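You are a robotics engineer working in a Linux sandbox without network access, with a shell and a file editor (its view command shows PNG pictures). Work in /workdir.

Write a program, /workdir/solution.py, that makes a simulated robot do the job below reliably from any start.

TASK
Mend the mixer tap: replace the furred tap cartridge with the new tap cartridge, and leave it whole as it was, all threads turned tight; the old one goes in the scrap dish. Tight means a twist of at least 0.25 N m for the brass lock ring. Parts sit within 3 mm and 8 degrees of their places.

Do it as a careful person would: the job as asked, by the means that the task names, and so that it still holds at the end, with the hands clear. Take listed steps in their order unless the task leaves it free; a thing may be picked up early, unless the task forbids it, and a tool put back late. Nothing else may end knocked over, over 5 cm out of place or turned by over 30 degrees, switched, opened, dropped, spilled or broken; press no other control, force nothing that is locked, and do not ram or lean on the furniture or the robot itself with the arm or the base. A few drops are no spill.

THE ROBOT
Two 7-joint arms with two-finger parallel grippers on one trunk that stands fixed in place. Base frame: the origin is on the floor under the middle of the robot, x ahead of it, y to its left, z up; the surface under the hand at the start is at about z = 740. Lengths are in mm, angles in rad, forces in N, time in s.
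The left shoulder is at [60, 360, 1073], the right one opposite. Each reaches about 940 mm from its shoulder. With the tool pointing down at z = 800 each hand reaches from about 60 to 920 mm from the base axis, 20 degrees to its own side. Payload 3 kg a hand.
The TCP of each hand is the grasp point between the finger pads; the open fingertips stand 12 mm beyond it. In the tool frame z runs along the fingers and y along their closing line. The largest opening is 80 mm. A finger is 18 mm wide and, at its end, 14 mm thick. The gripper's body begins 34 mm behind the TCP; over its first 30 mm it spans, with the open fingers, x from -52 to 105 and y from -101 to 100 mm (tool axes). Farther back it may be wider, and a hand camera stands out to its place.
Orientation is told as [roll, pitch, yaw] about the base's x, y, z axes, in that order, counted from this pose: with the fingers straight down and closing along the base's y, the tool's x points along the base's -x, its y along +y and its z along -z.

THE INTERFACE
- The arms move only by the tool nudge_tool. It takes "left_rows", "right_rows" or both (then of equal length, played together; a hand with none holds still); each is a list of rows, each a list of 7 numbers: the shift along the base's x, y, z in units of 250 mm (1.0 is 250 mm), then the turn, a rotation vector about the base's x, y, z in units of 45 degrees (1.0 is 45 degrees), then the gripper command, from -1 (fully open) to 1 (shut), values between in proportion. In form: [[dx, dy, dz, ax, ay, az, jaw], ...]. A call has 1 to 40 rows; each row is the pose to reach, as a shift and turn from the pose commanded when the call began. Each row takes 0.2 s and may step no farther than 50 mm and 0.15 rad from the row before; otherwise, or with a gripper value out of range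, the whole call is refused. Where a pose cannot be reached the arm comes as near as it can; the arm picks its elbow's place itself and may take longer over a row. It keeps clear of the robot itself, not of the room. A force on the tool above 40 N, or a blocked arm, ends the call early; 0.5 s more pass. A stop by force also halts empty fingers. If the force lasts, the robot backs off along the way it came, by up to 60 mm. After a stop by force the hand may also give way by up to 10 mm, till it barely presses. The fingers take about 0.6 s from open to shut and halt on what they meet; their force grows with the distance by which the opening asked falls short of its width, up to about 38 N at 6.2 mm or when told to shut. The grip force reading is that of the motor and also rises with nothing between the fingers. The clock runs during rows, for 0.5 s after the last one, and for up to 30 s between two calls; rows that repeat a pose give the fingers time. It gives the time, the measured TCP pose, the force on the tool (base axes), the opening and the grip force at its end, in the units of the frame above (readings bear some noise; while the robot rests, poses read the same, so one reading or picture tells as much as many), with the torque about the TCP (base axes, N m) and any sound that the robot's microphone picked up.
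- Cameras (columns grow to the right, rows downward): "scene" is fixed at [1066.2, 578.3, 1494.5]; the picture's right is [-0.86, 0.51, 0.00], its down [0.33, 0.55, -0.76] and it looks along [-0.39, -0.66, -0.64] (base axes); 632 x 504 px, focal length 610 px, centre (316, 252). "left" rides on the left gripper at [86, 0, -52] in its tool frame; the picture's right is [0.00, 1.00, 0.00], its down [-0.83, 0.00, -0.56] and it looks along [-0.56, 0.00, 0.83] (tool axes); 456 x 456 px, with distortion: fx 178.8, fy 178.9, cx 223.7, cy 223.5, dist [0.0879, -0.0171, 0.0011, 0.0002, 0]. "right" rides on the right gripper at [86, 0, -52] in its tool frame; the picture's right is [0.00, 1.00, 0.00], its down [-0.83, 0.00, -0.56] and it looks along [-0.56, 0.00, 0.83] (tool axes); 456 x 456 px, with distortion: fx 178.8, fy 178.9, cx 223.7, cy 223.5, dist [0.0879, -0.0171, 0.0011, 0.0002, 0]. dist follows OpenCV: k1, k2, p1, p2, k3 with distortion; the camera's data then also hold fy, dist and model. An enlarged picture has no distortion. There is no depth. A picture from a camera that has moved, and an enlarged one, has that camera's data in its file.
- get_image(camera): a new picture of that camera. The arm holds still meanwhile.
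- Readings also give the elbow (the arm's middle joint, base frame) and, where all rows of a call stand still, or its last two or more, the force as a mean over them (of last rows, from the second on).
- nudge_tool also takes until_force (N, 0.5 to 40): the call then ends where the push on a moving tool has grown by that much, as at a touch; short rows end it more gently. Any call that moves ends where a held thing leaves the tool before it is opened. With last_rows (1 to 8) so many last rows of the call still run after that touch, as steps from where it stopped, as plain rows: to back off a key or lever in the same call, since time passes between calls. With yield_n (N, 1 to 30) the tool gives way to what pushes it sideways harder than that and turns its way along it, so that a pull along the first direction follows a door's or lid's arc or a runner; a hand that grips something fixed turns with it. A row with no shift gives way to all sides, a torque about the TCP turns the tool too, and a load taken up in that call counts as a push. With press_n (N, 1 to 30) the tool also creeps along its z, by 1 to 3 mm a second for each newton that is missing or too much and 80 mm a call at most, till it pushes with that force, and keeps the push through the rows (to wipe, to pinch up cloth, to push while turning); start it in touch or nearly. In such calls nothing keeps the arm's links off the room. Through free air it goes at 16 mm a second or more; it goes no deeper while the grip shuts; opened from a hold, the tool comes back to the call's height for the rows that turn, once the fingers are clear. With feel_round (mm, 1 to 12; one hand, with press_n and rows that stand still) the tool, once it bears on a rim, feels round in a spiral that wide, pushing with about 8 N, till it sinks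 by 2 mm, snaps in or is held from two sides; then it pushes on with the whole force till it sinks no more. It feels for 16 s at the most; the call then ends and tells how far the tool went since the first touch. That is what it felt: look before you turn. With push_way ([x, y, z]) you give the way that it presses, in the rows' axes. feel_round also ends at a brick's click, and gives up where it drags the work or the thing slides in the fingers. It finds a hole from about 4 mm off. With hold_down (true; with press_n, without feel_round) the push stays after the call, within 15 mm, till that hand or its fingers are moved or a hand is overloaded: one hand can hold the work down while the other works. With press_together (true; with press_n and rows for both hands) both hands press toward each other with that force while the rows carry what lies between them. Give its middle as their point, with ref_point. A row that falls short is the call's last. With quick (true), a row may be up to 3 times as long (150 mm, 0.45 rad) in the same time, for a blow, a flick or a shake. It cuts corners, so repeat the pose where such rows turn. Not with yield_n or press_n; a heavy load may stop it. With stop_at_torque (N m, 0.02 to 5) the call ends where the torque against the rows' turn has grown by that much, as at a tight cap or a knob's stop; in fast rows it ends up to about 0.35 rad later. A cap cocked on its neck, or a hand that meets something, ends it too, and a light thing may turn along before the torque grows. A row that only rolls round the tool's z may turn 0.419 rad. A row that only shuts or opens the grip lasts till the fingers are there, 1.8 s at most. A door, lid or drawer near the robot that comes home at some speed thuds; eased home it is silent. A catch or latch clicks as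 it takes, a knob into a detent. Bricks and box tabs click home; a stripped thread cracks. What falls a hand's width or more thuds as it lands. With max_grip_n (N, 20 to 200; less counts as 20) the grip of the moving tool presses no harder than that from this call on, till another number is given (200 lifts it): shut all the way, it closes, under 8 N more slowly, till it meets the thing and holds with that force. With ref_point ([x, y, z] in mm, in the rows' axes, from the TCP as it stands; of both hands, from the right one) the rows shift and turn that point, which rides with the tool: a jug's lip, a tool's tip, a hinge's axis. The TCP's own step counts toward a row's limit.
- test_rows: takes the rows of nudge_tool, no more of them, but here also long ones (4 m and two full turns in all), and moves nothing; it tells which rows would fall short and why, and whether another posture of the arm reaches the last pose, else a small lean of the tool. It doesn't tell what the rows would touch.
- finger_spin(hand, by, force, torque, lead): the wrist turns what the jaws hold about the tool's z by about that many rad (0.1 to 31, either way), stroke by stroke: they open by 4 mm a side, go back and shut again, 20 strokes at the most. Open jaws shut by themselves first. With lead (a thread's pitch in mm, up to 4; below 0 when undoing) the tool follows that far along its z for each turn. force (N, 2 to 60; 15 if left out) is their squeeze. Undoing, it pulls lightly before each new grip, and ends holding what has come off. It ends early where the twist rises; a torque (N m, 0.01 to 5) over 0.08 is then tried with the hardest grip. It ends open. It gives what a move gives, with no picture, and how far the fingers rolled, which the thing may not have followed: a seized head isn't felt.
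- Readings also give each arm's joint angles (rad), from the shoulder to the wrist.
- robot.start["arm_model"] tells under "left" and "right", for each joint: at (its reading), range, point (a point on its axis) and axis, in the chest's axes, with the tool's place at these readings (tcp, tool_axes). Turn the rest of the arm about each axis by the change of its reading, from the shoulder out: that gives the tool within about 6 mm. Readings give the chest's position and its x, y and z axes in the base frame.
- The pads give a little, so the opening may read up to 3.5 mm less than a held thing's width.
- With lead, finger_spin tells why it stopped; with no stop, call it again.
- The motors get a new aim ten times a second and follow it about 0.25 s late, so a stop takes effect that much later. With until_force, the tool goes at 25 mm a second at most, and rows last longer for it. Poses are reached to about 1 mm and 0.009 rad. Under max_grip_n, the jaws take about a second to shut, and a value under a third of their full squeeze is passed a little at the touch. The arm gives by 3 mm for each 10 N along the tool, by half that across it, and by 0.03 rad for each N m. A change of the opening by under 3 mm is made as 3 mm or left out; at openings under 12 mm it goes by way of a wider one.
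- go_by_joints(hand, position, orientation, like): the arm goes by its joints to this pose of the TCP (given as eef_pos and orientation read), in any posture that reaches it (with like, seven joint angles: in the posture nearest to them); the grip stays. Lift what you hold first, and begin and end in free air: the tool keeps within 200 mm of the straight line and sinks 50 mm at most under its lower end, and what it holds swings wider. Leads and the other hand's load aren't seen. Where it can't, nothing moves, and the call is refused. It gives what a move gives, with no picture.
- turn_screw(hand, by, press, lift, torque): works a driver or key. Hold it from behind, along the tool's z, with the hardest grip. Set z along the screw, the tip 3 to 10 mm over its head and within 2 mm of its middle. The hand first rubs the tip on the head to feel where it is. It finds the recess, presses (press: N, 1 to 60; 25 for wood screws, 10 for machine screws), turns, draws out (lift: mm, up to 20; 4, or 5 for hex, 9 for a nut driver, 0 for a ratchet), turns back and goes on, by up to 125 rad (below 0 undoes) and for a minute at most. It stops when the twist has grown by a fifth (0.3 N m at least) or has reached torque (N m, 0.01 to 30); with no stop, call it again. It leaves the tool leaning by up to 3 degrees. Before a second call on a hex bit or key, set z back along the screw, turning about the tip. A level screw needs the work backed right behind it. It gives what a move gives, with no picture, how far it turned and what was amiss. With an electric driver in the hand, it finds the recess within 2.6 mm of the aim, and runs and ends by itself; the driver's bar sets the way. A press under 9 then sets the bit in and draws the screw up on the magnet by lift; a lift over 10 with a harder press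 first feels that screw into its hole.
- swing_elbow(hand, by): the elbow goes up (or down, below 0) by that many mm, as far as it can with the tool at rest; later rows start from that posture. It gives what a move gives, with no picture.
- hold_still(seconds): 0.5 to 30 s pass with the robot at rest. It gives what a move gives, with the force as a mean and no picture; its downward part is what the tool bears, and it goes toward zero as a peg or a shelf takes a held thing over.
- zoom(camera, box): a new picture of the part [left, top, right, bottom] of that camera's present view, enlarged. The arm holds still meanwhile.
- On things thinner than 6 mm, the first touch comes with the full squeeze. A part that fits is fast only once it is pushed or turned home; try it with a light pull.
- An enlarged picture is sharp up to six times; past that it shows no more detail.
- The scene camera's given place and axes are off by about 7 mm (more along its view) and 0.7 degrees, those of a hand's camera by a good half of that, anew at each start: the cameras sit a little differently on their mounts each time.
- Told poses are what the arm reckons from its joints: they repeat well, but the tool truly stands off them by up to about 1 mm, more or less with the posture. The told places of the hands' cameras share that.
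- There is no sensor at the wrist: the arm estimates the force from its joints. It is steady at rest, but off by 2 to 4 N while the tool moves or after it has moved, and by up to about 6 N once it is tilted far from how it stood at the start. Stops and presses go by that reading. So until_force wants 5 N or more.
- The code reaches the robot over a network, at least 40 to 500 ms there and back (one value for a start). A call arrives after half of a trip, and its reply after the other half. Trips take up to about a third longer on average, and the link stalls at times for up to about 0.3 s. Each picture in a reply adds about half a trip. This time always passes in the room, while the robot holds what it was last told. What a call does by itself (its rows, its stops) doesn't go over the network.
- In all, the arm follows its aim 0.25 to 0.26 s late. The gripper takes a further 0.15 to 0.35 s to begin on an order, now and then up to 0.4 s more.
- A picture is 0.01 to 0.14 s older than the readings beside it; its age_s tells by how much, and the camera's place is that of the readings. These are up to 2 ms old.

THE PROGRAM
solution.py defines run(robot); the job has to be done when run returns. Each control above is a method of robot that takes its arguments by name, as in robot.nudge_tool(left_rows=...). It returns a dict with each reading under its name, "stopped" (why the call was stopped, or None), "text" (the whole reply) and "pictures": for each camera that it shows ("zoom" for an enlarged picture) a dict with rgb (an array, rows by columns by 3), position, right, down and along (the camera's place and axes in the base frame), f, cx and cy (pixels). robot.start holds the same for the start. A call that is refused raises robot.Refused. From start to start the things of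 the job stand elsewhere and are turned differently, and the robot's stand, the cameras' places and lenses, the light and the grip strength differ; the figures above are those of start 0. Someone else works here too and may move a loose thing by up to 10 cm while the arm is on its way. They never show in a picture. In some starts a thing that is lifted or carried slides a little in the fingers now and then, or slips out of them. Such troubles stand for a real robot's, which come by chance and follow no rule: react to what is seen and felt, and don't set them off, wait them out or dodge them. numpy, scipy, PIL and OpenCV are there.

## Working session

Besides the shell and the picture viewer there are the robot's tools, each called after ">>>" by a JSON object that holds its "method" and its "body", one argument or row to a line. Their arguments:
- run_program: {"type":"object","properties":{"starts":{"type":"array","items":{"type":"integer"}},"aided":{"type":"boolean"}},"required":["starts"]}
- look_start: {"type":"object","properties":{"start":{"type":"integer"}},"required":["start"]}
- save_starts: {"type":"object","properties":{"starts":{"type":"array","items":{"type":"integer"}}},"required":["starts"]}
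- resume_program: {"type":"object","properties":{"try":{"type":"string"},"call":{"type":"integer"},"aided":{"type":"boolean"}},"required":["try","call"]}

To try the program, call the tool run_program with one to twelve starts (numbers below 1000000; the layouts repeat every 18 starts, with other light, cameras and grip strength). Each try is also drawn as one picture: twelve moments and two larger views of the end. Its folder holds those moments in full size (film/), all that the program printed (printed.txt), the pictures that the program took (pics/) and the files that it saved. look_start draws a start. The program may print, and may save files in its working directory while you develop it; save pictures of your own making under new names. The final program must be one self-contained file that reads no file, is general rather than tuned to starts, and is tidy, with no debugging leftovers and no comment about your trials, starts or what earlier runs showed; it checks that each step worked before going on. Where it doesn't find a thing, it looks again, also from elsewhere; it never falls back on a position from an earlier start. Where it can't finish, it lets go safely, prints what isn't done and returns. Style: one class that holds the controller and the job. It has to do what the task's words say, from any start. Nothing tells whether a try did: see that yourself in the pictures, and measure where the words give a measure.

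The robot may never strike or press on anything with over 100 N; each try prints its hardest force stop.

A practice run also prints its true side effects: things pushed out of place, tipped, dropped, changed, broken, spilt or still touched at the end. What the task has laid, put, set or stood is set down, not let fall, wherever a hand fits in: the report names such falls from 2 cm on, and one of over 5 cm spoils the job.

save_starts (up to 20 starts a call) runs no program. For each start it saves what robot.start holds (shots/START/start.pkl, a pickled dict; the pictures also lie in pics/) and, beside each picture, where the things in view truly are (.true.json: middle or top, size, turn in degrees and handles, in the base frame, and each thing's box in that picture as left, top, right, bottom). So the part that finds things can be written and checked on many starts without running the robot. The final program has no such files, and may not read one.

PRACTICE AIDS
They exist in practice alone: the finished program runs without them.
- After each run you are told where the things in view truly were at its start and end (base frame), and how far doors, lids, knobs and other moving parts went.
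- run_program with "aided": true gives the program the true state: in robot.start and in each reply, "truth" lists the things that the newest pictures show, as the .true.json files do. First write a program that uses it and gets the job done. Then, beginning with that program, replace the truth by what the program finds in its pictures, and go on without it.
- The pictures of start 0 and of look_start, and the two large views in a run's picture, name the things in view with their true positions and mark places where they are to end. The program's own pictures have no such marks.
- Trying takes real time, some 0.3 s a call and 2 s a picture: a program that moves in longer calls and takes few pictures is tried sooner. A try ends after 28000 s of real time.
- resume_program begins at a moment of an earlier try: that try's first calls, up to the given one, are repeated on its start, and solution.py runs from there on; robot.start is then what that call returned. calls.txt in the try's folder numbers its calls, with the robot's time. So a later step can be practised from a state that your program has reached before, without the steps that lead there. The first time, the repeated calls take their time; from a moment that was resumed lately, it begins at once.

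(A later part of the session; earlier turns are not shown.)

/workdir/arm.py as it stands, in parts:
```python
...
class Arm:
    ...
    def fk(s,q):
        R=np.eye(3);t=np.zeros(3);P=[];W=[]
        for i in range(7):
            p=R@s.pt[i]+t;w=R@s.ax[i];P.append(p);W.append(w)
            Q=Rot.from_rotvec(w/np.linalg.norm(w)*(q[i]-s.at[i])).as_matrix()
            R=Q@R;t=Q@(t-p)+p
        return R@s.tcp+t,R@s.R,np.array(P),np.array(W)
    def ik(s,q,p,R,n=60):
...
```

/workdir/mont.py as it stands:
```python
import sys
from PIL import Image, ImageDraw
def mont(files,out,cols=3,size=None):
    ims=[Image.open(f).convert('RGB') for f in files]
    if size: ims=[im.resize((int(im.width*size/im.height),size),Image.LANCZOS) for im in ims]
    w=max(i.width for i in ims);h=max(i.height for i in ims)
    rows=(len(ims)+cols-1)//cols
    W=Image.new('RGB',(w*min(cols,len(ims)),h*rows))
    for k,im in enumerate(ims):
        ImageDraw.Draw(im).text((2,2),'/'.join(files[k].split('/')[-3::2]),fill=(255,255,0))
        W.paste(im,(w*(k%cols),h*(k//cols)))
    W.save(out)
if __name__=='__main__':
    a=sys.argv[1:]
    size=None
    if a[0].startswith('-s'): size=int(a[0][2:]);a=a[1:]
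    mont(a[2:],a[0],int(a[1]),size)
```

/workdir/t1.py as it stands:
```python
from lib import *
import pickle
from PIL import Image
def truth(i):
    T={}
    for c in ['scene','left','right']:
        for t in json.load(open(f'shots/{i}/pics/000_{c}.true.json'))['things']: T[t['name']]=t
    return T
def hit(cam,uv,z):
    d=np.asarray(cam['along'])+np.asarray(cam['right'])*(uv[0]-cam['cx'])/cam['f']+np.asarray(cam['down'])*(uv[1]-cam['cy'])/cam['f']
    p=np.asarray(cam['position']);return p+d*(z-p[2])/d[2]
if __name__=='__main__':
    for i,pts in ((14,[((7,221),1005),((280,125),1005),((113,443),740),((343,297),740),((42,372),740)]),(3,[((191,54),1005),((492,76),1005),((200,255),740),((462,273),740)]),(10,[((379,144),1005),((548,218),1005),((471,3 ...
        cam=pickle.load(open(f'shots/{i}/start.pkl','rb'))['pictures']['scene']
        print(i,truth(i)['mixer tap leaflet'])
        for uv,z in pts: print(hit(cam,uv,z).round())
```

View /workdir/tmp/m.png

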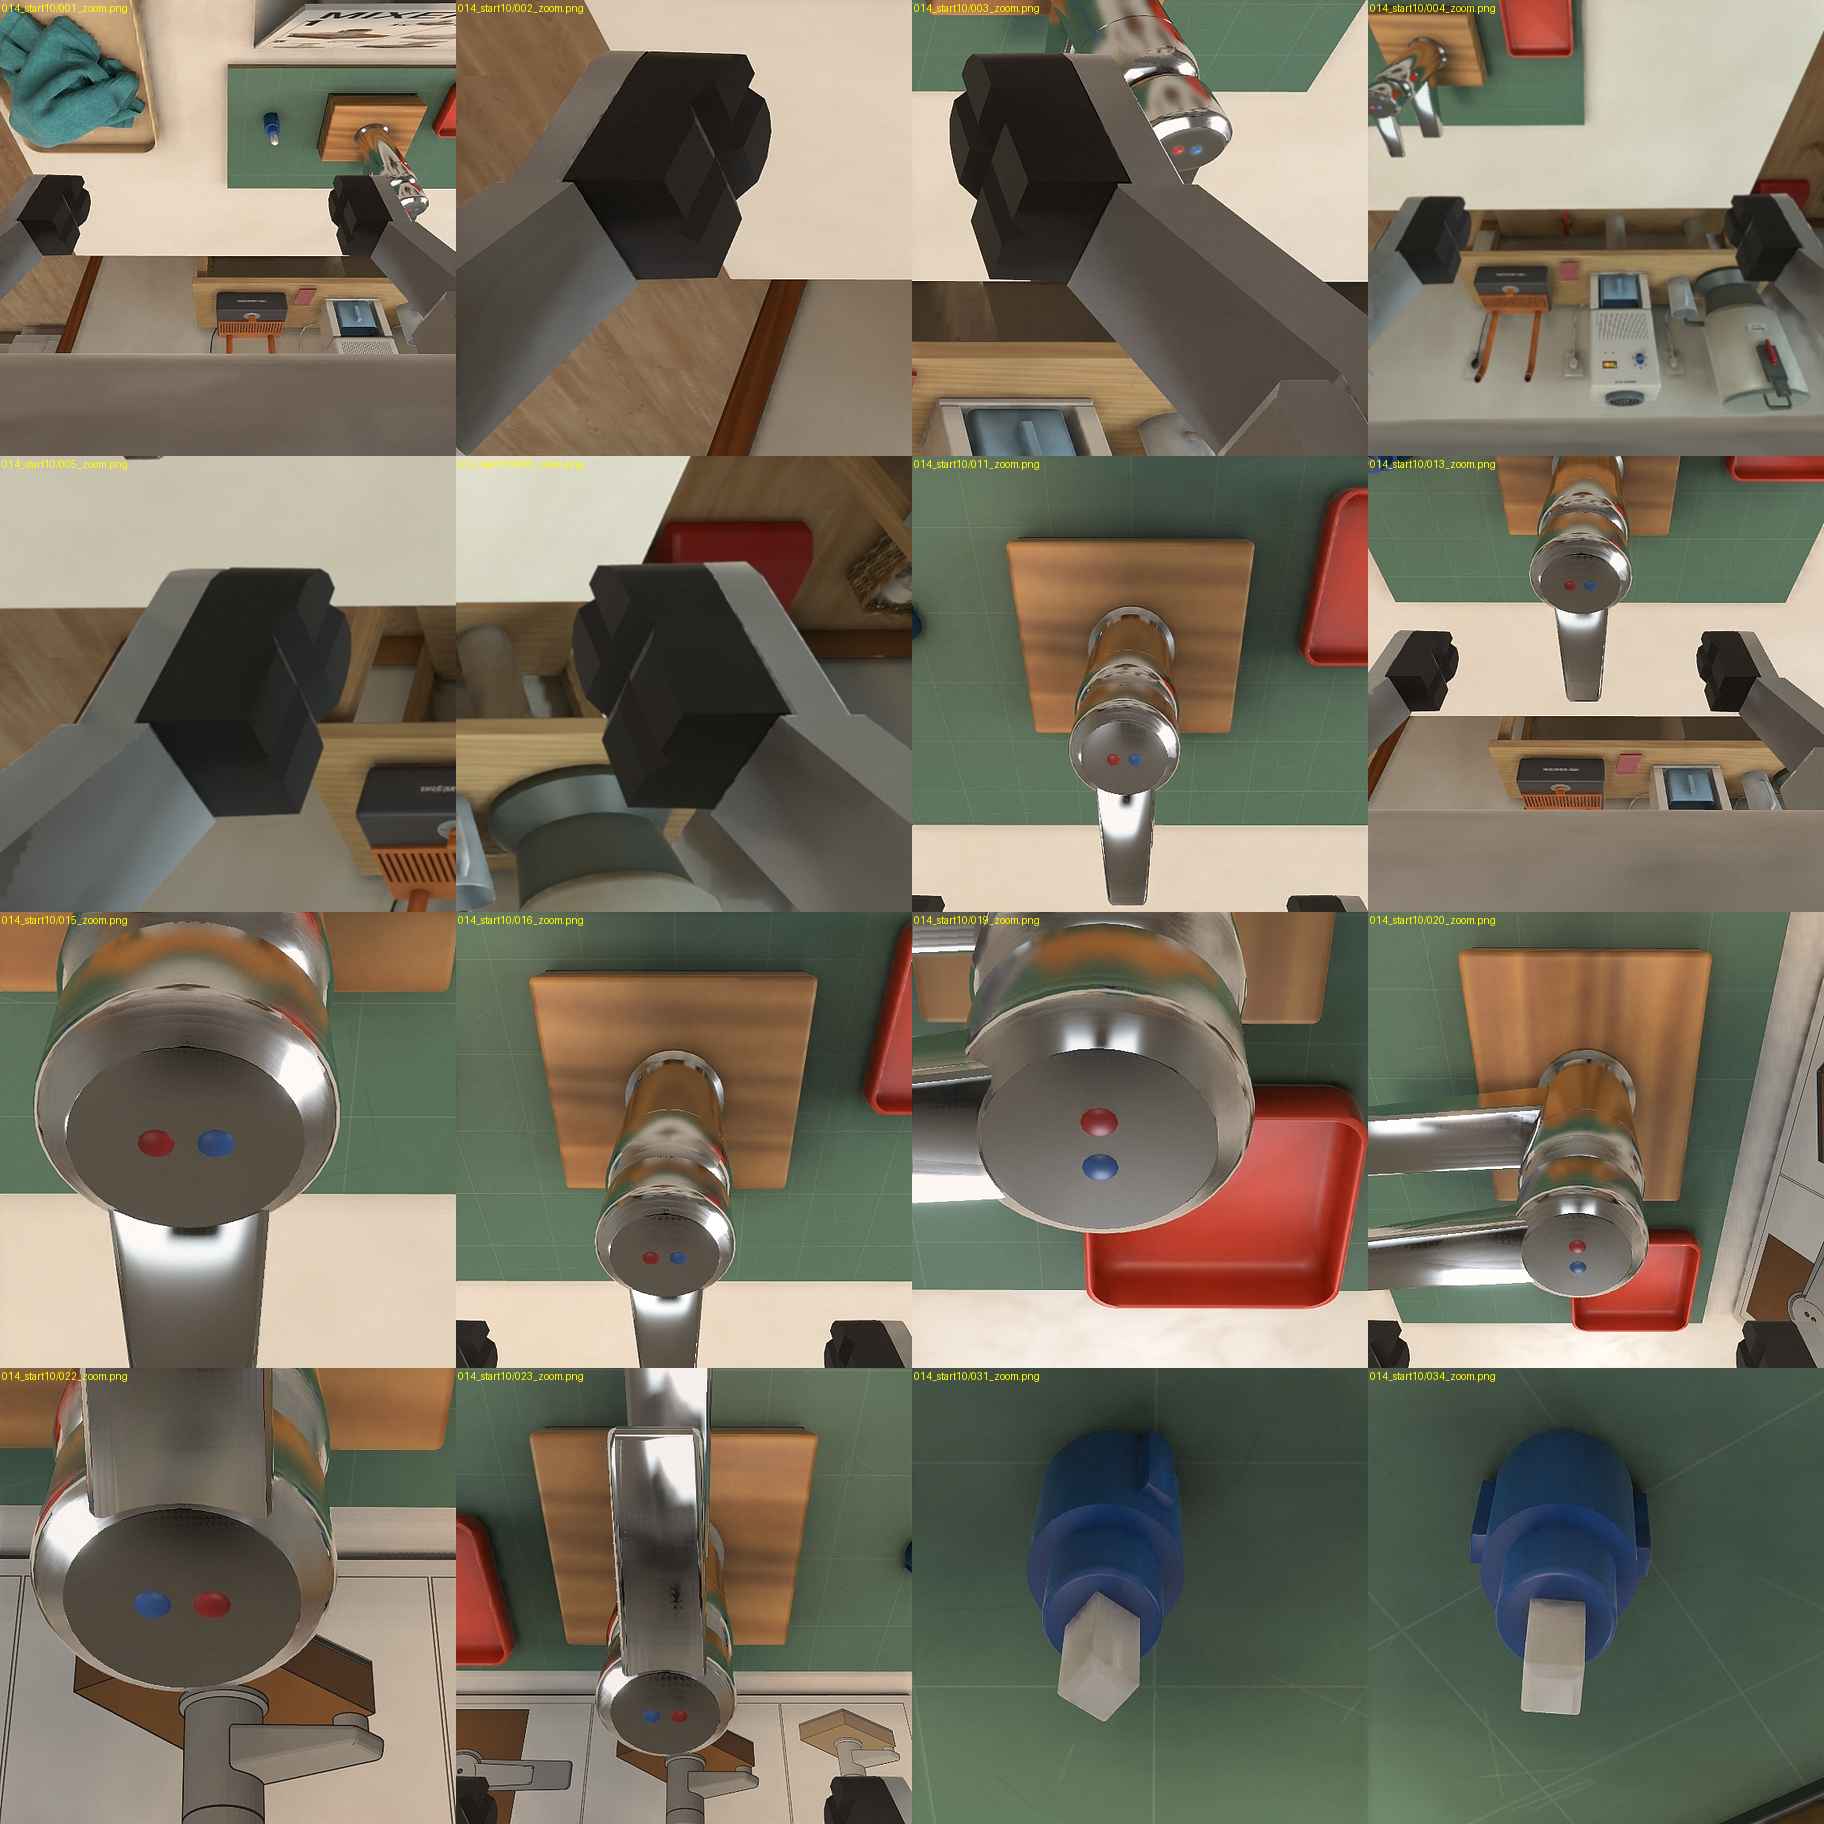

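View /workdir/tmp/m2.png

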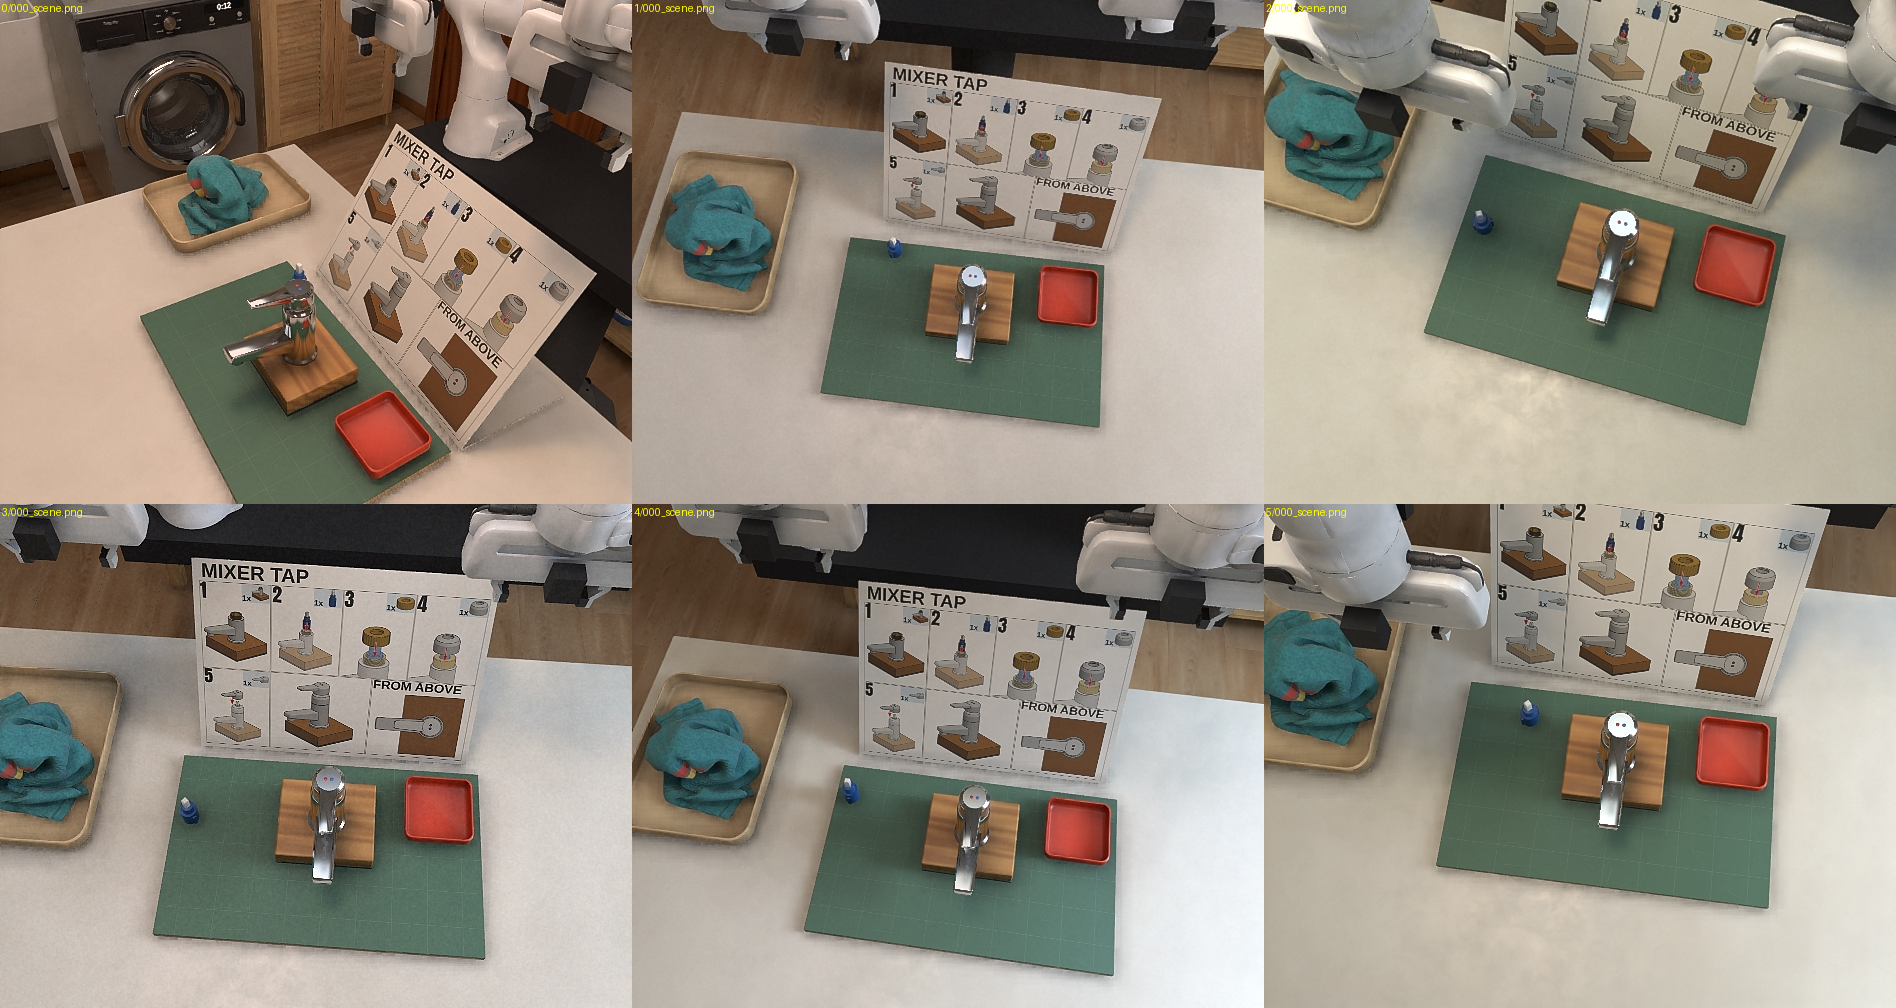

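```bash
cd /workdir; cat > t2.py <<'E'
from t1 import *
from arm import Arm
np.set_printoptions(precision=2,suppress=True,linewidth=200)
def clear(a,p,L,yaw=0):
    q=a.at
    p0=a.fk(q)[0]
    for t in np.linspace(0.2,1,5): q,e=a.ik(q,p0+(np.array(p,float)-p0)*t,np.eye(3))
    t,Q,P,W=a.fk(q)
    y=np.radians(L['yaw']);u=np.array([np.cos(y),np.sin(y),0]);n=np.array([np.sin(y),-np.cos(y),0])
    c=np.array(L['centre'])-56.5*n;c[2]=1005
    E=c+np.linspace(-210,210,100)[:,None]*u
    S=np.linspace(P[3],P[4],100)
    return e,np.linalg.norm(S[:,None]-E[None],axis=2).min()
for i in range(18):
    T=truth(i);st=pickle.load(open(f'shots/{i}/start.pkl','rb'))
    D=np.array(T['chrome dome']['centre']);C=np.array(T['new tap cartridge']['centre']);L=T['mixer tap leaflet']
    s=f"{i:2d} tap{D[:2]} c{C[:2]-D[:2]} yaw{T['new tap cartridge']['yaw']:4.0f} L{np.array(L['centre'][:2])-D[:2]}{L['yaw']:3.0f} "
    for h in('left','right'):
        a=Arm(st,h);sh=np.array([60,360 if h=='left' else -360])
        s+=' | '+h[0]
        for nm,p in (('tap',[D[0],D[1],876]),('cart',[C[0],C[1],796]),('dish',[D[0]-35,D[1]+165,800])):
            e,d=clear(a,p,L);s+=f" {nm} {np.linalg.norm(p[:2]-sh):3.0f}/{d:3.0f}"
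    print(s)
st=pickle.load(open(f'shots/0/start.pkl','rb'))
for h in ('left','right'):
    m=st['arm_model'][h]
    for k in m: print(h,k,np.array(m[k]).round(3).tolist())
for i in (0,1,2,3,18,19,20,52):
    st=pickle.load(open(f'shots/{i}/start.pkl','rb'));print(i,st['chest position'],st['left_eef_pos'],st['right_eef_pos'],st['left_orientation'],st['left_joint angles'],st['right_joint angles'],st['pictures']['left']['f'],st['pictures']['right']['f'],st['pictures']['left']['rgb'].shape)
E
python3 t2.py
```

```text
 0 tap[774.  40.] c[ -84. -148.] yaw   7 L[-226.   26.] 87  | l tap 782/124 cart 785/ 48 dish 696/ 91 | r tap 818/ 70 cart 679/ 92 dish 883/ 37
 1 tap[774.  40.] c[ -86. -144.] yaw 159 L[-235.   37.] 87  | l tap 782/126 cart 781/ 54 dish 696/ 96 | r tap 818/ 48 cart 678/ 98 dish 883/ 34
 2 tap[624.  40.] c[   5. -196.] yaw -60 L[-234.  -16.] 88  | l tap 648/193 cart 768/114 dish 551/135 | r tap 691/193 cart 604/170 dish 774/101
 3 tap[724. -60.] c[  -2. -203.] yaw-133 L[-222.    3.] 90  | l tap 786/126 cart 909/  4 dish 679/110 | r tap 729/158 cart 669/122 dish 782/ 70
 4 tap[724.  40.] c[ -49. -204.] yaw   1 L[-230.    0.] 90  | l tap 737/158 cart 808/ 12 dish 648/114 | r tap 775/138 cart 645/117 dish 845/ 25
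 5 tap[674.  90.] c[ -56. -132.] yaw 134 L[-228.    8.] 88  | l tap 671/179 cart 688/112 dish 588/119 | r tap 761/156 cart 642/119 dish 845/ 70
 6 tap[774.  40.] c[ -26. -204.] yaw  36 L[-226.   23.] 91  | l tap 782/126 cart 865/ 13 dish 696/ 99 | r tap 818/100 cart 715/120 dish 883/  8
 7 tap[724.  90.] c[ -76. -187.] yaw -43 L[-233.   -7.] 87  | l tap 717/163 cart 745/ 82 dish 638/108 | r tap 802/104 cart 644/112 dish 880/ 19
 8 tap[624. -60.] c[  84. -117.] yaw-102 L[-222.  -39.] 89  | l tap 703/180 cart 842/ 11 dish 587/146 | r tap 639/189 cart 673/178 dish 704/125
 9 tap[724.  40.] c[  25. -111.] yaw -58 L[-223.   -6.] 91  | l tap 737/157 cart 813/  4 dish 648/113 | r tap 775/135 cart 747/105 dish 845/ 51
10 tap[724. -60.] c[  -9. -158.] yaw -38 L[-230.   18.] 90  | l tap 786/128 cart 874/ 73 dish 679/112 | r tap 729/162 cart 670/122 dish 782/ 73
11 tap[674.  90.] c[  14. -191.] yaw  18 L[-218.   -4.] 90  | l tap 671/175 cart 779/ 88 dish 588/116 | r tap 761/150 cart 679/147 dish 845/ 62
12 tap[774. -60.] c[ -91. -222.] yaw -44 L[-220.   35.] 90  | l tap 828/ 88 cart 895/ 79 dish 725/ 87 | r tap 774/130 cart 628/ 97 dish 823/ 57
13 tap[674. -10.] c[ -99. -122.] yaw-152 L[-234.   22.] 91  | l tap 717/176 cart 712/ 90 dish 614/131 | r tap 707/177 cart 563/ 89 dish 775/ 89
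14 tap[724. -60.] c[ -71. -109.] yaw -85 L[-232.  -25.] 87  | l tap 786/126 cart 795/ 46 dish 679/116 | r tap 729/164 cart 623/102 dish 782/ 73
15 tap[624. -10.] c[-100. -195.] yaw  44 L[-230.    0.] 90  | l tap 675/191 cart 731/ 95 dish 567/139 | r tap 664/193 cart 489/ 96 dish 738/123
16 tap[674.  90.] c[ -66. -284.] yaw 166 L[-232.  -38.] 87  | l tap 671/179 cart 779/ 75 dish 588/121 | r tap 761/159 cart 573/148 dish 845/ 71
17 tap[774.  40.] c[  13. -179.] yaw  71 L[-235.  -15.] 92  | l tap 782/129 cart 882/ 26 dish 696/109 | r tap 818/ 70 cart 760/ 96 dish 883/ 48
left at [0.15, -0.181, 0.105, 2.004, 0.02, 1.319, 0.249]
left range [[-2.862, 2.862], [-1.728, 1.728], [-2.862, 2.862], [0.105, 3.037], [-2.862, 2.862], [-0.576, 3.124], [-3.648, 2.077]]
left point [[60.0, 360.0, 0.0], [60.0, 360.0, 0.0], [3.7, 368.5, 310.8], [82.2, 347.9, 325.6], [462.2, 249.9, 309.4], [462.2, 249.9, 309.4], [547.4, 228.3, 202.3]]
left axis [[0.0, 0.0, -1.0], [0.149, 0.989, 0.0], [0.178, -0.027, -0.984], [0.25, 0.968, 0.019], [-0.938, 0.238, 0.25], [0.246, 0.969, -0.001], [0.001, 0.001, 1.0]]Traceback (most recent call last):
  File "/workdir/t2.py", line 27, in <module>
    for k in m: print(h,k,np.array(m[k]).round(3).tolist())
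                          ~~~~~~~~~~~~~~~~~~~~^^^
numpy._core._exceptions._UFuncOutputCastingError: Cannot cast ufunc 'multiply' output from dtype('float64') to dtype('bool') with casting rule 'same_kind'
```

```bash
cd /workdir; cat e6.py e7.py e9.py | cut -c1-220; grep -h -i -o "heard[^]]*" runs/*/printed.txt | sort | uniq -c; sed -n 1,12p runs/013_start14/printed.txt | cut -c1-330; grep -c . runs/013_start14/calls.txt; tail -3 runs/013_start14/calls.txt | cut -c1-200
```

```text
def run(robot):
    x=X(robot)
    D=np.array([724,-60,877.])
    h='right'
    x.cmd[h]=(np.array([724,-60,950.]),Rz(0)); x.jaw[h]=jw(40)
    def see(z=880):
        x.zoomat('scene',[D[0],D[1],z],42); tr(robot)
    a=np.radians(5)
    x.move(h,[653,-169,950],Rz(a))
    x.move(h,[653,-169,850])
    x.zoomat('right',[653,-169,790],40)
    x.move(h,[653,-169,796],step=15)
    x.move(h,jaw=1)
    x.move(h,[653,-169,960])
    x.move(h,[724,-60,960],Rz(0))
    x.move(h,[724,-60,925],step=15)
    x.zoomat('right',[724,-60,905],80)
    for k in range(8):
        x.move(h,[724,-60,920-4*k],hold=1)
    tr(robot)
    x.move(h,[724,-60,886],hold=2)
    see()
    x.move(h,[724,-60,893],jaw=jw(40))
    x.move(h,[724,-60,960])
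    x.move(h,[760,-268,960],Rz(1.57),jaw=jw(56))
    x.move(h,[760,-268,820])
    x.zoomat('right',[760,-268,765],50)
    x.move(h,[760,-268,766],step=15)
    x.move(h,jaw=1)
    x.move(h,[760,-268,960])
    x.move(h,[724,-60,960],Rz(3.5-1.57),astep=0.15)
    x.move(h,[724,-60,960],Rz(3.5),astep=0.4)
    x.move(h,[724,-60,900],step=15)
    x.move(h,[724,-60,875],until_force=6,step=5)
    see()
def run(robot):
    x=X(robot)
    h='right'
    x.cmd[h]=(np.array([724,-60,883.]),Rz(3.5)); x.jaw[h]=1
    N=('brass lock ring','mixer tap body')
    z=882.3
    tot=0
    for s in range(3):
        for k in range(1,3):
            z-=1.5*2.5/6.283
            x.move(h,[724,-60,z],Rz(3.5-2.5*k),astep=0.3,hold=2)
        tr(robot,N)
        x.move(h,jaw=jw(56))
        x.move(h,None,Rz(1),astep=0.4)
        x.move(h,None,Rz(3.5),astep=0.4)
        x.move(h,jaw=1)
    for k in range(1,12):
        z-=1.5*0.25/6.283
        x.move(h,[724,-60,z],Rz(3.5-0.25*k),astep=0.3,hold=2)
        if abs(x.last['right_torque'][2])>0.5: break
    tr(robot,N)
    a=3.5-0.25*k
    for k in range(1,40):
        if abs(x.last['right_torque'][2])>0.75: break
        z-=1.5*0.06/6.283
        x.move(h,[724,-60,z],Rz(a-0.06*k),astep=0.3,hold=1)
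    tr(robot,N)
    x.move(h,jaw=jw(56),hold=2)
    tr(robot,N)
def run(robot):
    x=X(robot)
    h='right'
    x.cmd[h]=(np.array([724,-60,878.2]),Rz(-0.81)); x.jaw[h]=jw(56)
    x.move(h,[724,-60,950],jaw=jw(64))
    x.move(h,[724,-210,950],Rz(0))
    x.move(h,[724,-210,765.5],step=30)
    x.move(h,jaw=1)
    x.move(h,[724,-210,950])
    N=('chrome dome','tap lever','mixer tap body')
    for dx,dy in ((1.5,1.5),(-2,0),(0,-1.5)):
        print('OFFSET',dx,dy)
        x.move(h,[724+dx,-59.5+dy,x.cmd[h][0][2]])
        x.move(h,[724+dx,-59.5+dy,902],step=15)
        x.move(h,[724+dx,-59.5+dy,872],until_force=6)
        x.move(h,press_n=10,feel_round=3,hold=2)
        tr(robot,N)
        if dy>=0: sync(x,h,40)
    x.move(h,jaw=jw(64))
    sync(x,h,45)
    tr(robot,N)
    x.move(h,[724,-59.5,915],Rz(0),jaw=jw(23))
    x.move(h,[724,-59.5,870],until_force=32,step=4)
    tr(robot,N)
    sync(x,h,50)
    tr(robot,N)
    x.move(h,[724,-59.5,950],jaw=jw(64))
    x.move(h,[784,-209.5,950])
    x.move(h,[784,-209.5,790])
    x.move(h,[784,-209.5,765.5],until_force=6)
    x.move(h,jaw=1)
    x.move(h,[784,-209.5,950])
    x.move(h,[724,-59.5,950])
    x.move(h,[724,-59.5,925])
    x.move(h,[724,-59.5,900],until_force=8)
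    x.move(h,jaw=jw(64))
    sync(x,h,40)
    x.move(h,[724,-59.5,945],Rz(0),jaw=1)
    x.move(h,[724,-59.5,895],until_force=32,step=4)
    tr(robot,N)
    sync(x,h,50)
    tr(robot,N)
      2 heard: pop'
      1 heard: snap', "stopped in row 10 (right hand): the force on the tool changed by as much as was asked; the commanded pose now lies on the row's line, as far along as the tool got"
      1 heard: snap', "stopped in row 9 (right hand): the force on the tool changed by as much as was asked; the commanded pose now lies on the row's line, as far along as the tool got"
move t 396.1 pos [723.6, -59.6, 949.1] ori [-0.002, 0.0, -0.815] F [-0.7, 1.7, -1.2] T [-0.26, -0.1, 0.14] w 63.7 g 0.0 el 1265.2 
move t 398.4 pos [723.8, -209.4, 949.5] ori [0.002, 0.002, 0.002] F [-0.6, 1.0, -1.0] T [-0.15, -0.18, 0.1] w 63.7 g 0.1 el 1305.0 
move t 400.6 pos [723.9, -209.8, 765.6] ori [0.0, 0.003, -0.002] F [-1.9, 1.6, 0.1] T [-0.32, -0.22, 0.16] w 63.7 g 0.1 el 1223.0 
move t 402.5 pos [723.7, -209.8, 765.1] ori [0.0, 0.003, 0.0] F [-1.7, 1.7, -0.2] T [-0.34, -0.16, 0.18] w 46.9 g 34.6 el 1222.2 
move t 404.3 pos [723.9, -210.2, 949.7] ori [0.0, 0.005, 0.0] F [-0.5, 1.7, -1.4] T [-0.21, 0.08, 0.21] w 46.9 g 35.4 el 1304.9 
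OFFSET 1.5 1.5
move t 405.9 pos [725.7, -57.6, 949.8] ori [0.002, -0.002, -0.004] F [-1.4, -0.1, -1.1] T [-0.28, -0.06, 0.26] w 46.9 g 35.0 el 1264.0 
move t 407.5 pos [725.3, -57.5, 901.3] ori [0.004, -0.002, -0.002] F [-0.5, 2.0, -1.9] T [-0.26, -0.19, 0.15] w 46.9 g 34.8 el 1249.0 
move t 409.1 pos [725.3, -57.8, 894.4] ori [0.004, -0.002, -0.002] F [0.2, 1.7, -1.1] T [-0.32, -0.04, 0.18] w 46.9 g 34.8 el 1245.9 
     ["stopped in row 1 (right hand): the force on the tool changed by as much as was asked; the commanded pose now lies on the row's line, as far along as the tool got"]
move t 416.0 pos [724.3, -59.2, 877.0] ori [0.003, -0.007, -0.014] F [0.3, 0.5, 0.4] T [-0.13, -0.13, 0.25] w 46.9 g 35.1 el 1241.1 
     ['the right tool went since the first touch: [-1.2, -1.6, -17.6]', 'stopped in row 3 (right hand): it sank and bears again, or is held from two sides; the commanded pose is now the measured one']
337
335 472.6 s get_image
336 474.6 s nudge_tool
337 474.9 s get_image
```

```bash
cd /workdir; for r in 003 004 008 009 011; do ls runs/${r}_start14/pics/*zoom.png | wc -l; done; python3 mont.py -s300 tmp/m.png 6 $(ls runs/003_start14/pics/*zoom.png runs/008_start14/pics/*zoom.png runs/009_start14/pics/*zoom.png runs/011_start14/pics/*zoom.png | head -36)
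```

```text
7
8
10
5
2
```

View /workdir/tmp/m.png

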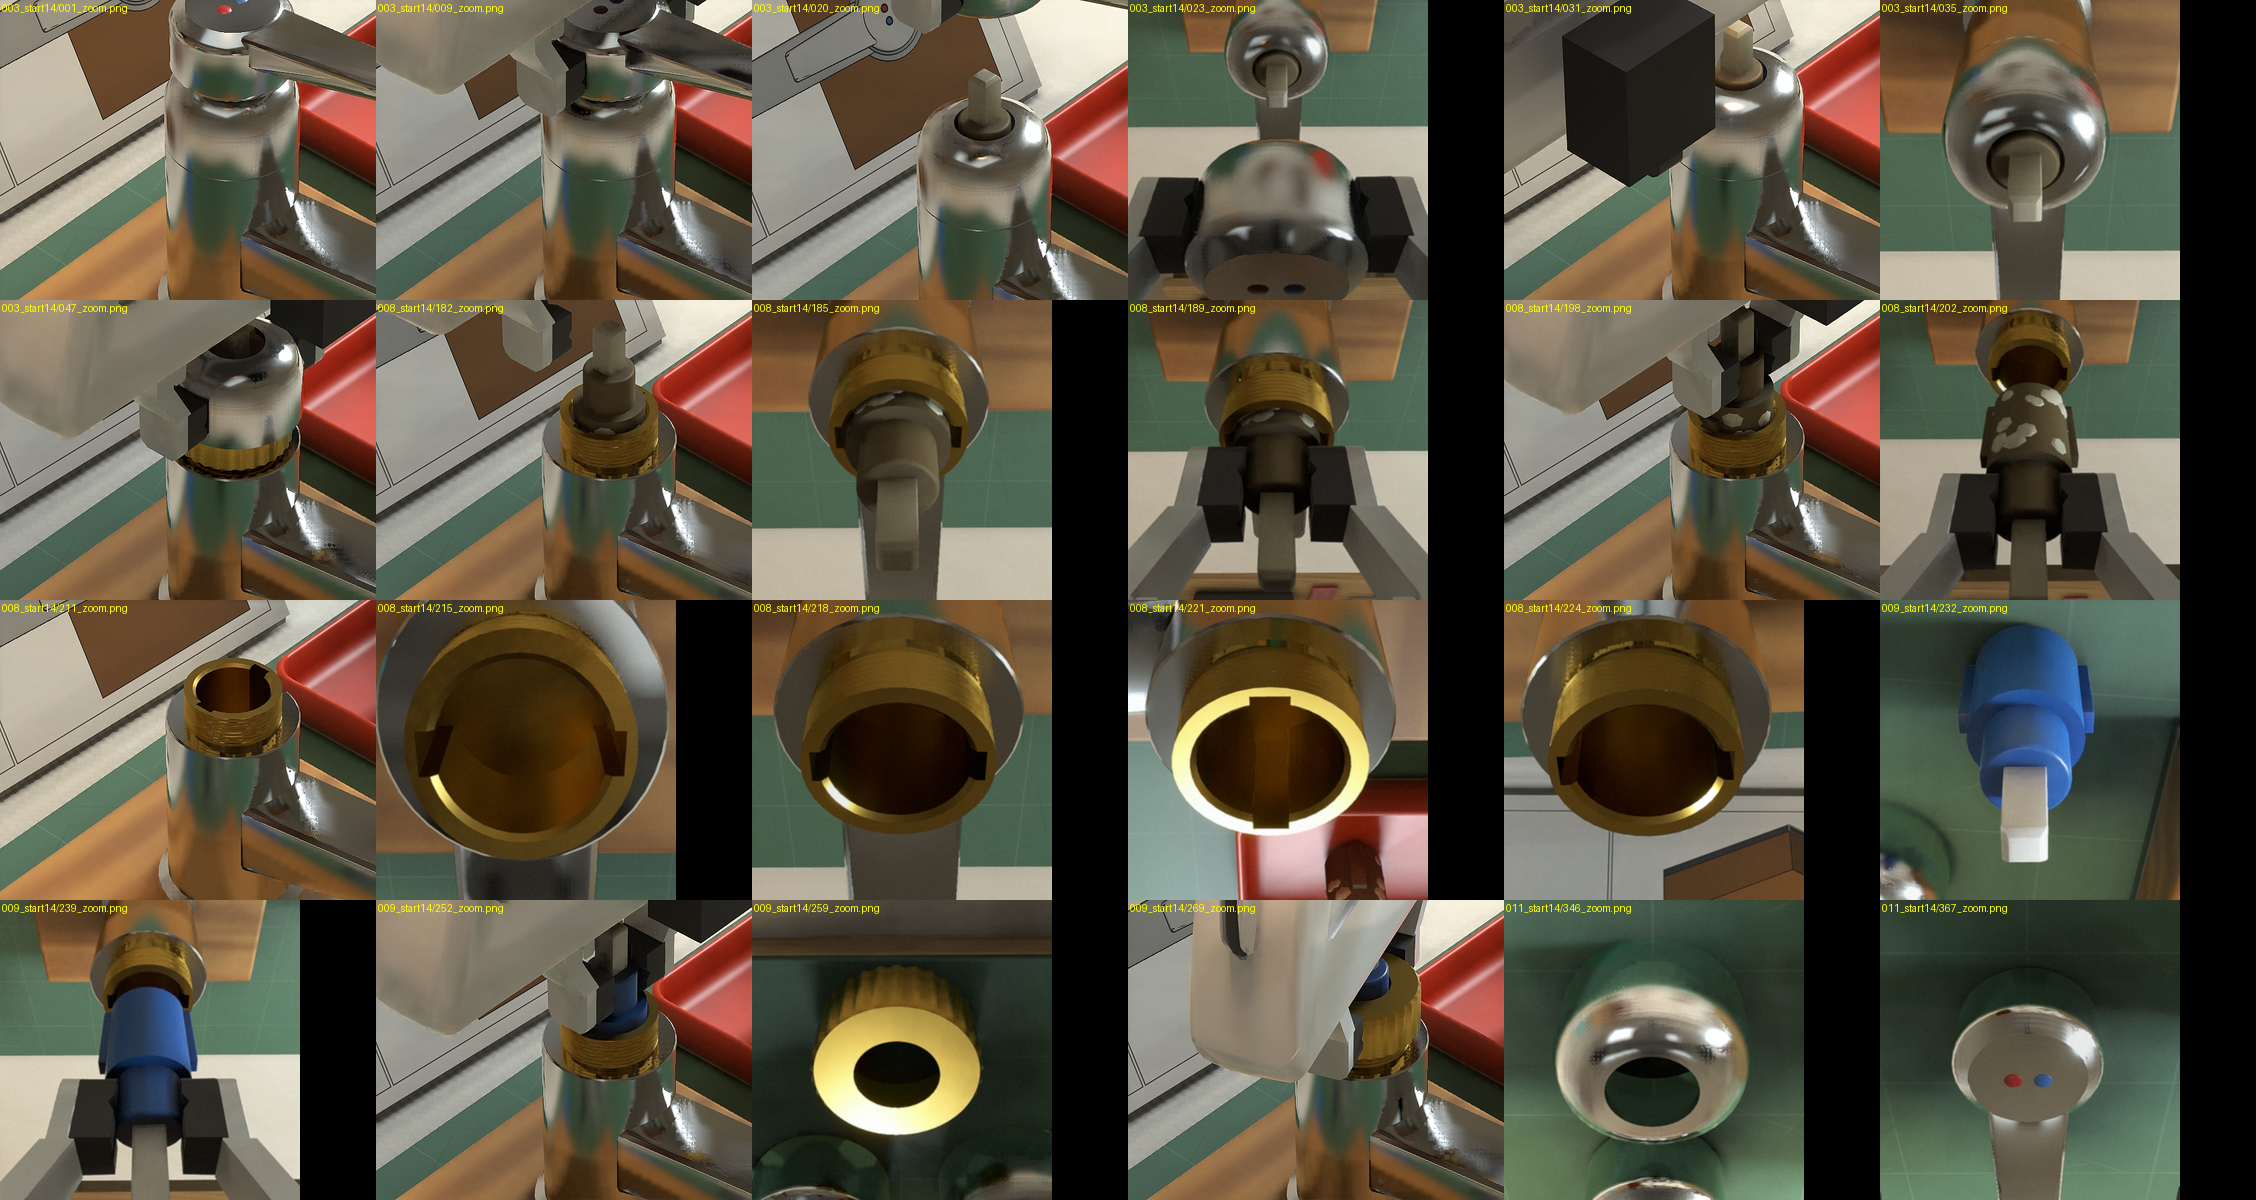

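```bash
cd /workdir; python3 - <<'E'
import pickle,numpy as np
np.set_printoptions(precision=3,suppress=True,linewidth=200)
st=pickle.load(open(f'shots/0/start.pkl','rb'))
for h in ('right',):
    m=st['arm_model'][h]
    for k in m: print(h,k,m[k])
for i in (0,1,2,3,4,5,6,18,19,20,52):
    st=pickle.load(open(f'shots/{i}/start.pkl','rb'));print(i,st['chest position'],st['left_eef_pos'],st['right_eef_pos'],st['left_orientation'],st['left_joint angles'],st['right_joint angles'],st['pictures']['left']['f'],st['pictures']['right']['f'],st['pictures']['left']['rgb'].shape,st['pictures']['scene']['rgb'].shape, st['arm_model']['left']['point'][0])
print(st.keys()); print({k:v for k,v in st['pictures']['left'].items() if k!='rgb'});print({k:v for k,v in st['pictures']['scene'].items() if k!='rgb'})
import glob
P=[]
for f in glob.glob('shots/*/start.pkl'):
    st=pickle.load(open(f,'rb'));P.append(st['left_eef_pos']+st['right_eef_pos']+st['pictures']['scene']['position'].tolist() if hasattr(st['pictures']['scene']['position'],'tolist') else st['left_eef_pos']+st['right_eef_pos']+st['pictures']['scene']['position'])
print(np.min(P,0),np.max(P,0))
E
df -h /workdir | tail -1; du -sh runs
```

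```text
right at [0.1974, -0.32882, 0.1501, 2.35619, 0.05411, 1.11143, 0.31573]
right range [[-2.86234, 2.86234], [-1.72788, 1.72788], [-2.86234, 2.86234], [0.10472, 3.03687], [-2.86234, 2.86234], [-0.57596, 3.12414], [-3.64774, 2.07694]]
right point [[60.0, -360.0, 0.0], [60.0, -360.0, 0.0], [-40.0, -380.0, 299.1], [33.2, -352.8, 325.4], [393.8, -230.3, 228.9], [393.8, -230.3, 228.9], [477.4, -203.0, 121.9]]
right axis [[0.0, 0.0, 1.0], [-0.196, 0.9806, 0.0], [-0.3166, -0.0633, 0.9465], [-0.3327, 0.9418, -0.0483], [0.852, 0.2782, -0.4435], [-0.3104, 0.9506, 0.0001], [-0.0002, 0.0001, -1.0]]
right slides [False, False, False, False, False, False, False]
right tcp [477.4, -203.0, 21.9]
right tool_axes [[-1.0, 0.0001, 0.0002], [0.0001, 1.0, 0.0001], [-0.0002, 0.0001, -1.0]]
0 [0.1, 0.1, 1072.9] [547.3, 227.9, 1175.3] [477.2, -203.0, 1094.8] [0.0, 0.002, 0.0] [0.15, -0.182, 0.105, 2.004, 0.021, 1.319, 0.25] [0.197, -0.328, 0.15, 2.356, 0.054, 1.112, 0.316] 178.8 178.8 (456, 456, 3) (504, 632, 3) [60.0, 360.0, 0.0]
1 [-0.1, -0.1, 1073.0] [513.5, 251.5, 1165.0] [562.9, -205.8, 1137.0] [0.0, -0.002, 0.0] [0.084, -0.3, 0.133, 2.15, 0.04, 1.29, 0.201] [0.194, -0.106, 0.099, 2.021, 0.01, 1.225, 0.291] 178.8 178.8 (456, 456, 3) (504, 632, 3) [60.0, 360.0, 0.0]
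2 [-0.0, 0.2, 1073.1] [537.7, 222.0, 1125.3] [631.7, -174.7, 1115.5] [0.0, 0.0, 0.0] [0.168, -0.19, 0.106, 2.142, 0.023, 1.189, 0.264] [0.223, 0.134, 0.096, 1.784, -0.014, 1.225, 0.321] 178.8 178.8 (456, 456, 3) (504, 632, 3) [60.0, 360.0, 0.0]
3 [0.0, 0.1, 1073.0] [561.9, 169.5, 1106.8] [565.5, -370.8, 1129.2] [0.0, 0.0, 0.0] [0.26, -0.058, 0.101, 2.044, 0.005, 1.155, 0.36] [-0.023, -0.164, 0.002, 2.105, 0.0, 1.201, -0.021] 178.8 178.8 (456, 456, 3) (504, 632, 3) [60.0, 360.0, 0.0]
4 [0.1, -0.1, 1072.7] [593.3, 219.5, 1174.5] [561.6, -213.8, 1166.5] [0.002, 0.002, -0.002] [0.133, -0.037, 0.122, 1.845, 0.003, 1.335, 0.253] [0.192, -0.124, 0.087, 1.965, 0.012, 1.3, 0.276] 178.8 178.8 (456, 456, 3) (504, 632, 3) [60.0, 360.0, 0.0]
5 [0.1, -0.1, 1073.0] [463.8, 297.1, 1117.4] [661.0, -148.3, 1095.4] [0.0, 0.0, -0.002] [0.065, -0.461, 0.079, 2.417, 0.038, 1.185, 0.119] [0.278, 0.258, 0.07, 1.667, -0.019, 1.218, 0.353] 178.8 178.8 (456, 456, 3) (504, 632, 3) [60.0, 360.0, 0.0]
6 [0.1, 0.2, 1073.0] [540.5, 306.0, 1096.2] [558.2, -219.4, 1098.9] [0.0, 0.0, 0.0] [0.01, -0.211, 0.096, 2.241, 0.023, 1.112, 0.093] [0.175, -0.108, 0.098, 2.122, 0.01, 1.129, 0.265] 178.8 178.8 (456, 456, 3) (504, 632, 3) [60.0, 360.0, 0.0]
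18 [-0.1, 0.1, 1072.8] [534.2, 320.3, 1171.1] [565.8, -259.7, 1150.5] [0.0, 0.002, 0.0] [-0.003, -0.269, 0.077, 2.105, 0.021, 1.306, 0.066] [0.101, -0.143, 0.089, 2.026, 0.014, 1.257, 0.185] 178.8 178.8 (456, 456, 3) (504, 632, 3) [60.0, 360.0, 0.0]
19 [0.1, 0.1, 1072.9] [613.0, 321.2, 1142.1] [484.3, -199.9, 1077.8] [0.004, 0.002, 0.002] [0.075, -0.021, -0.003, 1.909, -0.003, 1.255, 0.075] [0.209, -0.29, 0.143, 2.365, 0.047, 1.063, 0.323] 178.8 178.8 (456, 456, 3) (504, 632, 3) [60.0, 360.0, 0.0]
20 [0.1, 0.2, 1073.1] [586.1, 357.3, 1136.3] [665.7, -182.4, 1081.8] [0.0, 0.0, 0.0] [0.012, -0.106, -0.007, 2.023, -0.002, 1.223, 0.005] [0.218, 0.246, 0.075, 1.717, -0.019, 1.18, 0.298] 178.8 178.8 (456, 456, 3) (504, 632, 3) [60.0, 360.0, 0.0]
52 [-0.1, 0.0, 1073.1] [566.5, 314.4, 1131.6] [601.3, -225.4, 1180.3] [0.0, 0.0, 0.0] [0.028, -0.157, 0.059, 2.091, 0.01, 1.208, 0.082] [0.157, -0.017, 0.086, 1.808, 0.002, 1.351, 0.243] 178.8 178.8 (456, 456, 3) (504, 632, 3) [60.0, 360.0, 0.0]
dict_keys(['stopped', 'text', 'time', 'left_eef_pos', 'left_orientation', 'left_ft_force', 'left_torque', 'left_gripper_width', 'left_grip_force', 'left_joint angles', 'left_elbow', 'right_eef_pos', 'right_orientation', 'right_ft_force', 'right_torque', 'right_gripper_width', 'right_grip_force', 'right_joint angles', 'right_elbow', 'chest position', 'chest axes', 'pictures', 'arm_model'])
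{'position': array([ 479.7,  314.2, 1183.5]), 'right': array([-0.001,  1.   , -0.   ]), 'down': array([0.827, 0.001, 0.562]), 'along': array([ 0.562,  0.   , -0.827]), 'f': 178.8, 'cx': 223.7, 'cy': 223.5, 'fy': 178.9, 'dist': array([ 0.088, -0.017,  0.001,  0.   ,  0.   ]), 'model': 'radial', 'age_s': 0.021}
{'position': array([1167.8,  476.5, 1497.1]), 'right': array([-0.615,  0.788,  0.   ]), 'down': array([ 0.481,  0.375, -0.792]), 'along': array([-0.625, -0.487, -0.61 ]), 'f': 635.1, 'cx': 316.0, 'cy': 252.0, 'age_s': 0.069}
[ 442.9  116.7 1071.9  442.7 -370.8 1072.4  895.3 -750.7 1361.4] [ 660.   357.3 1175.3  673.3 -121.8 1180.3 1362.3  877.8 1830.8]
/dev/vda        252G  1.7G   80G   3% /
167M	runs
```

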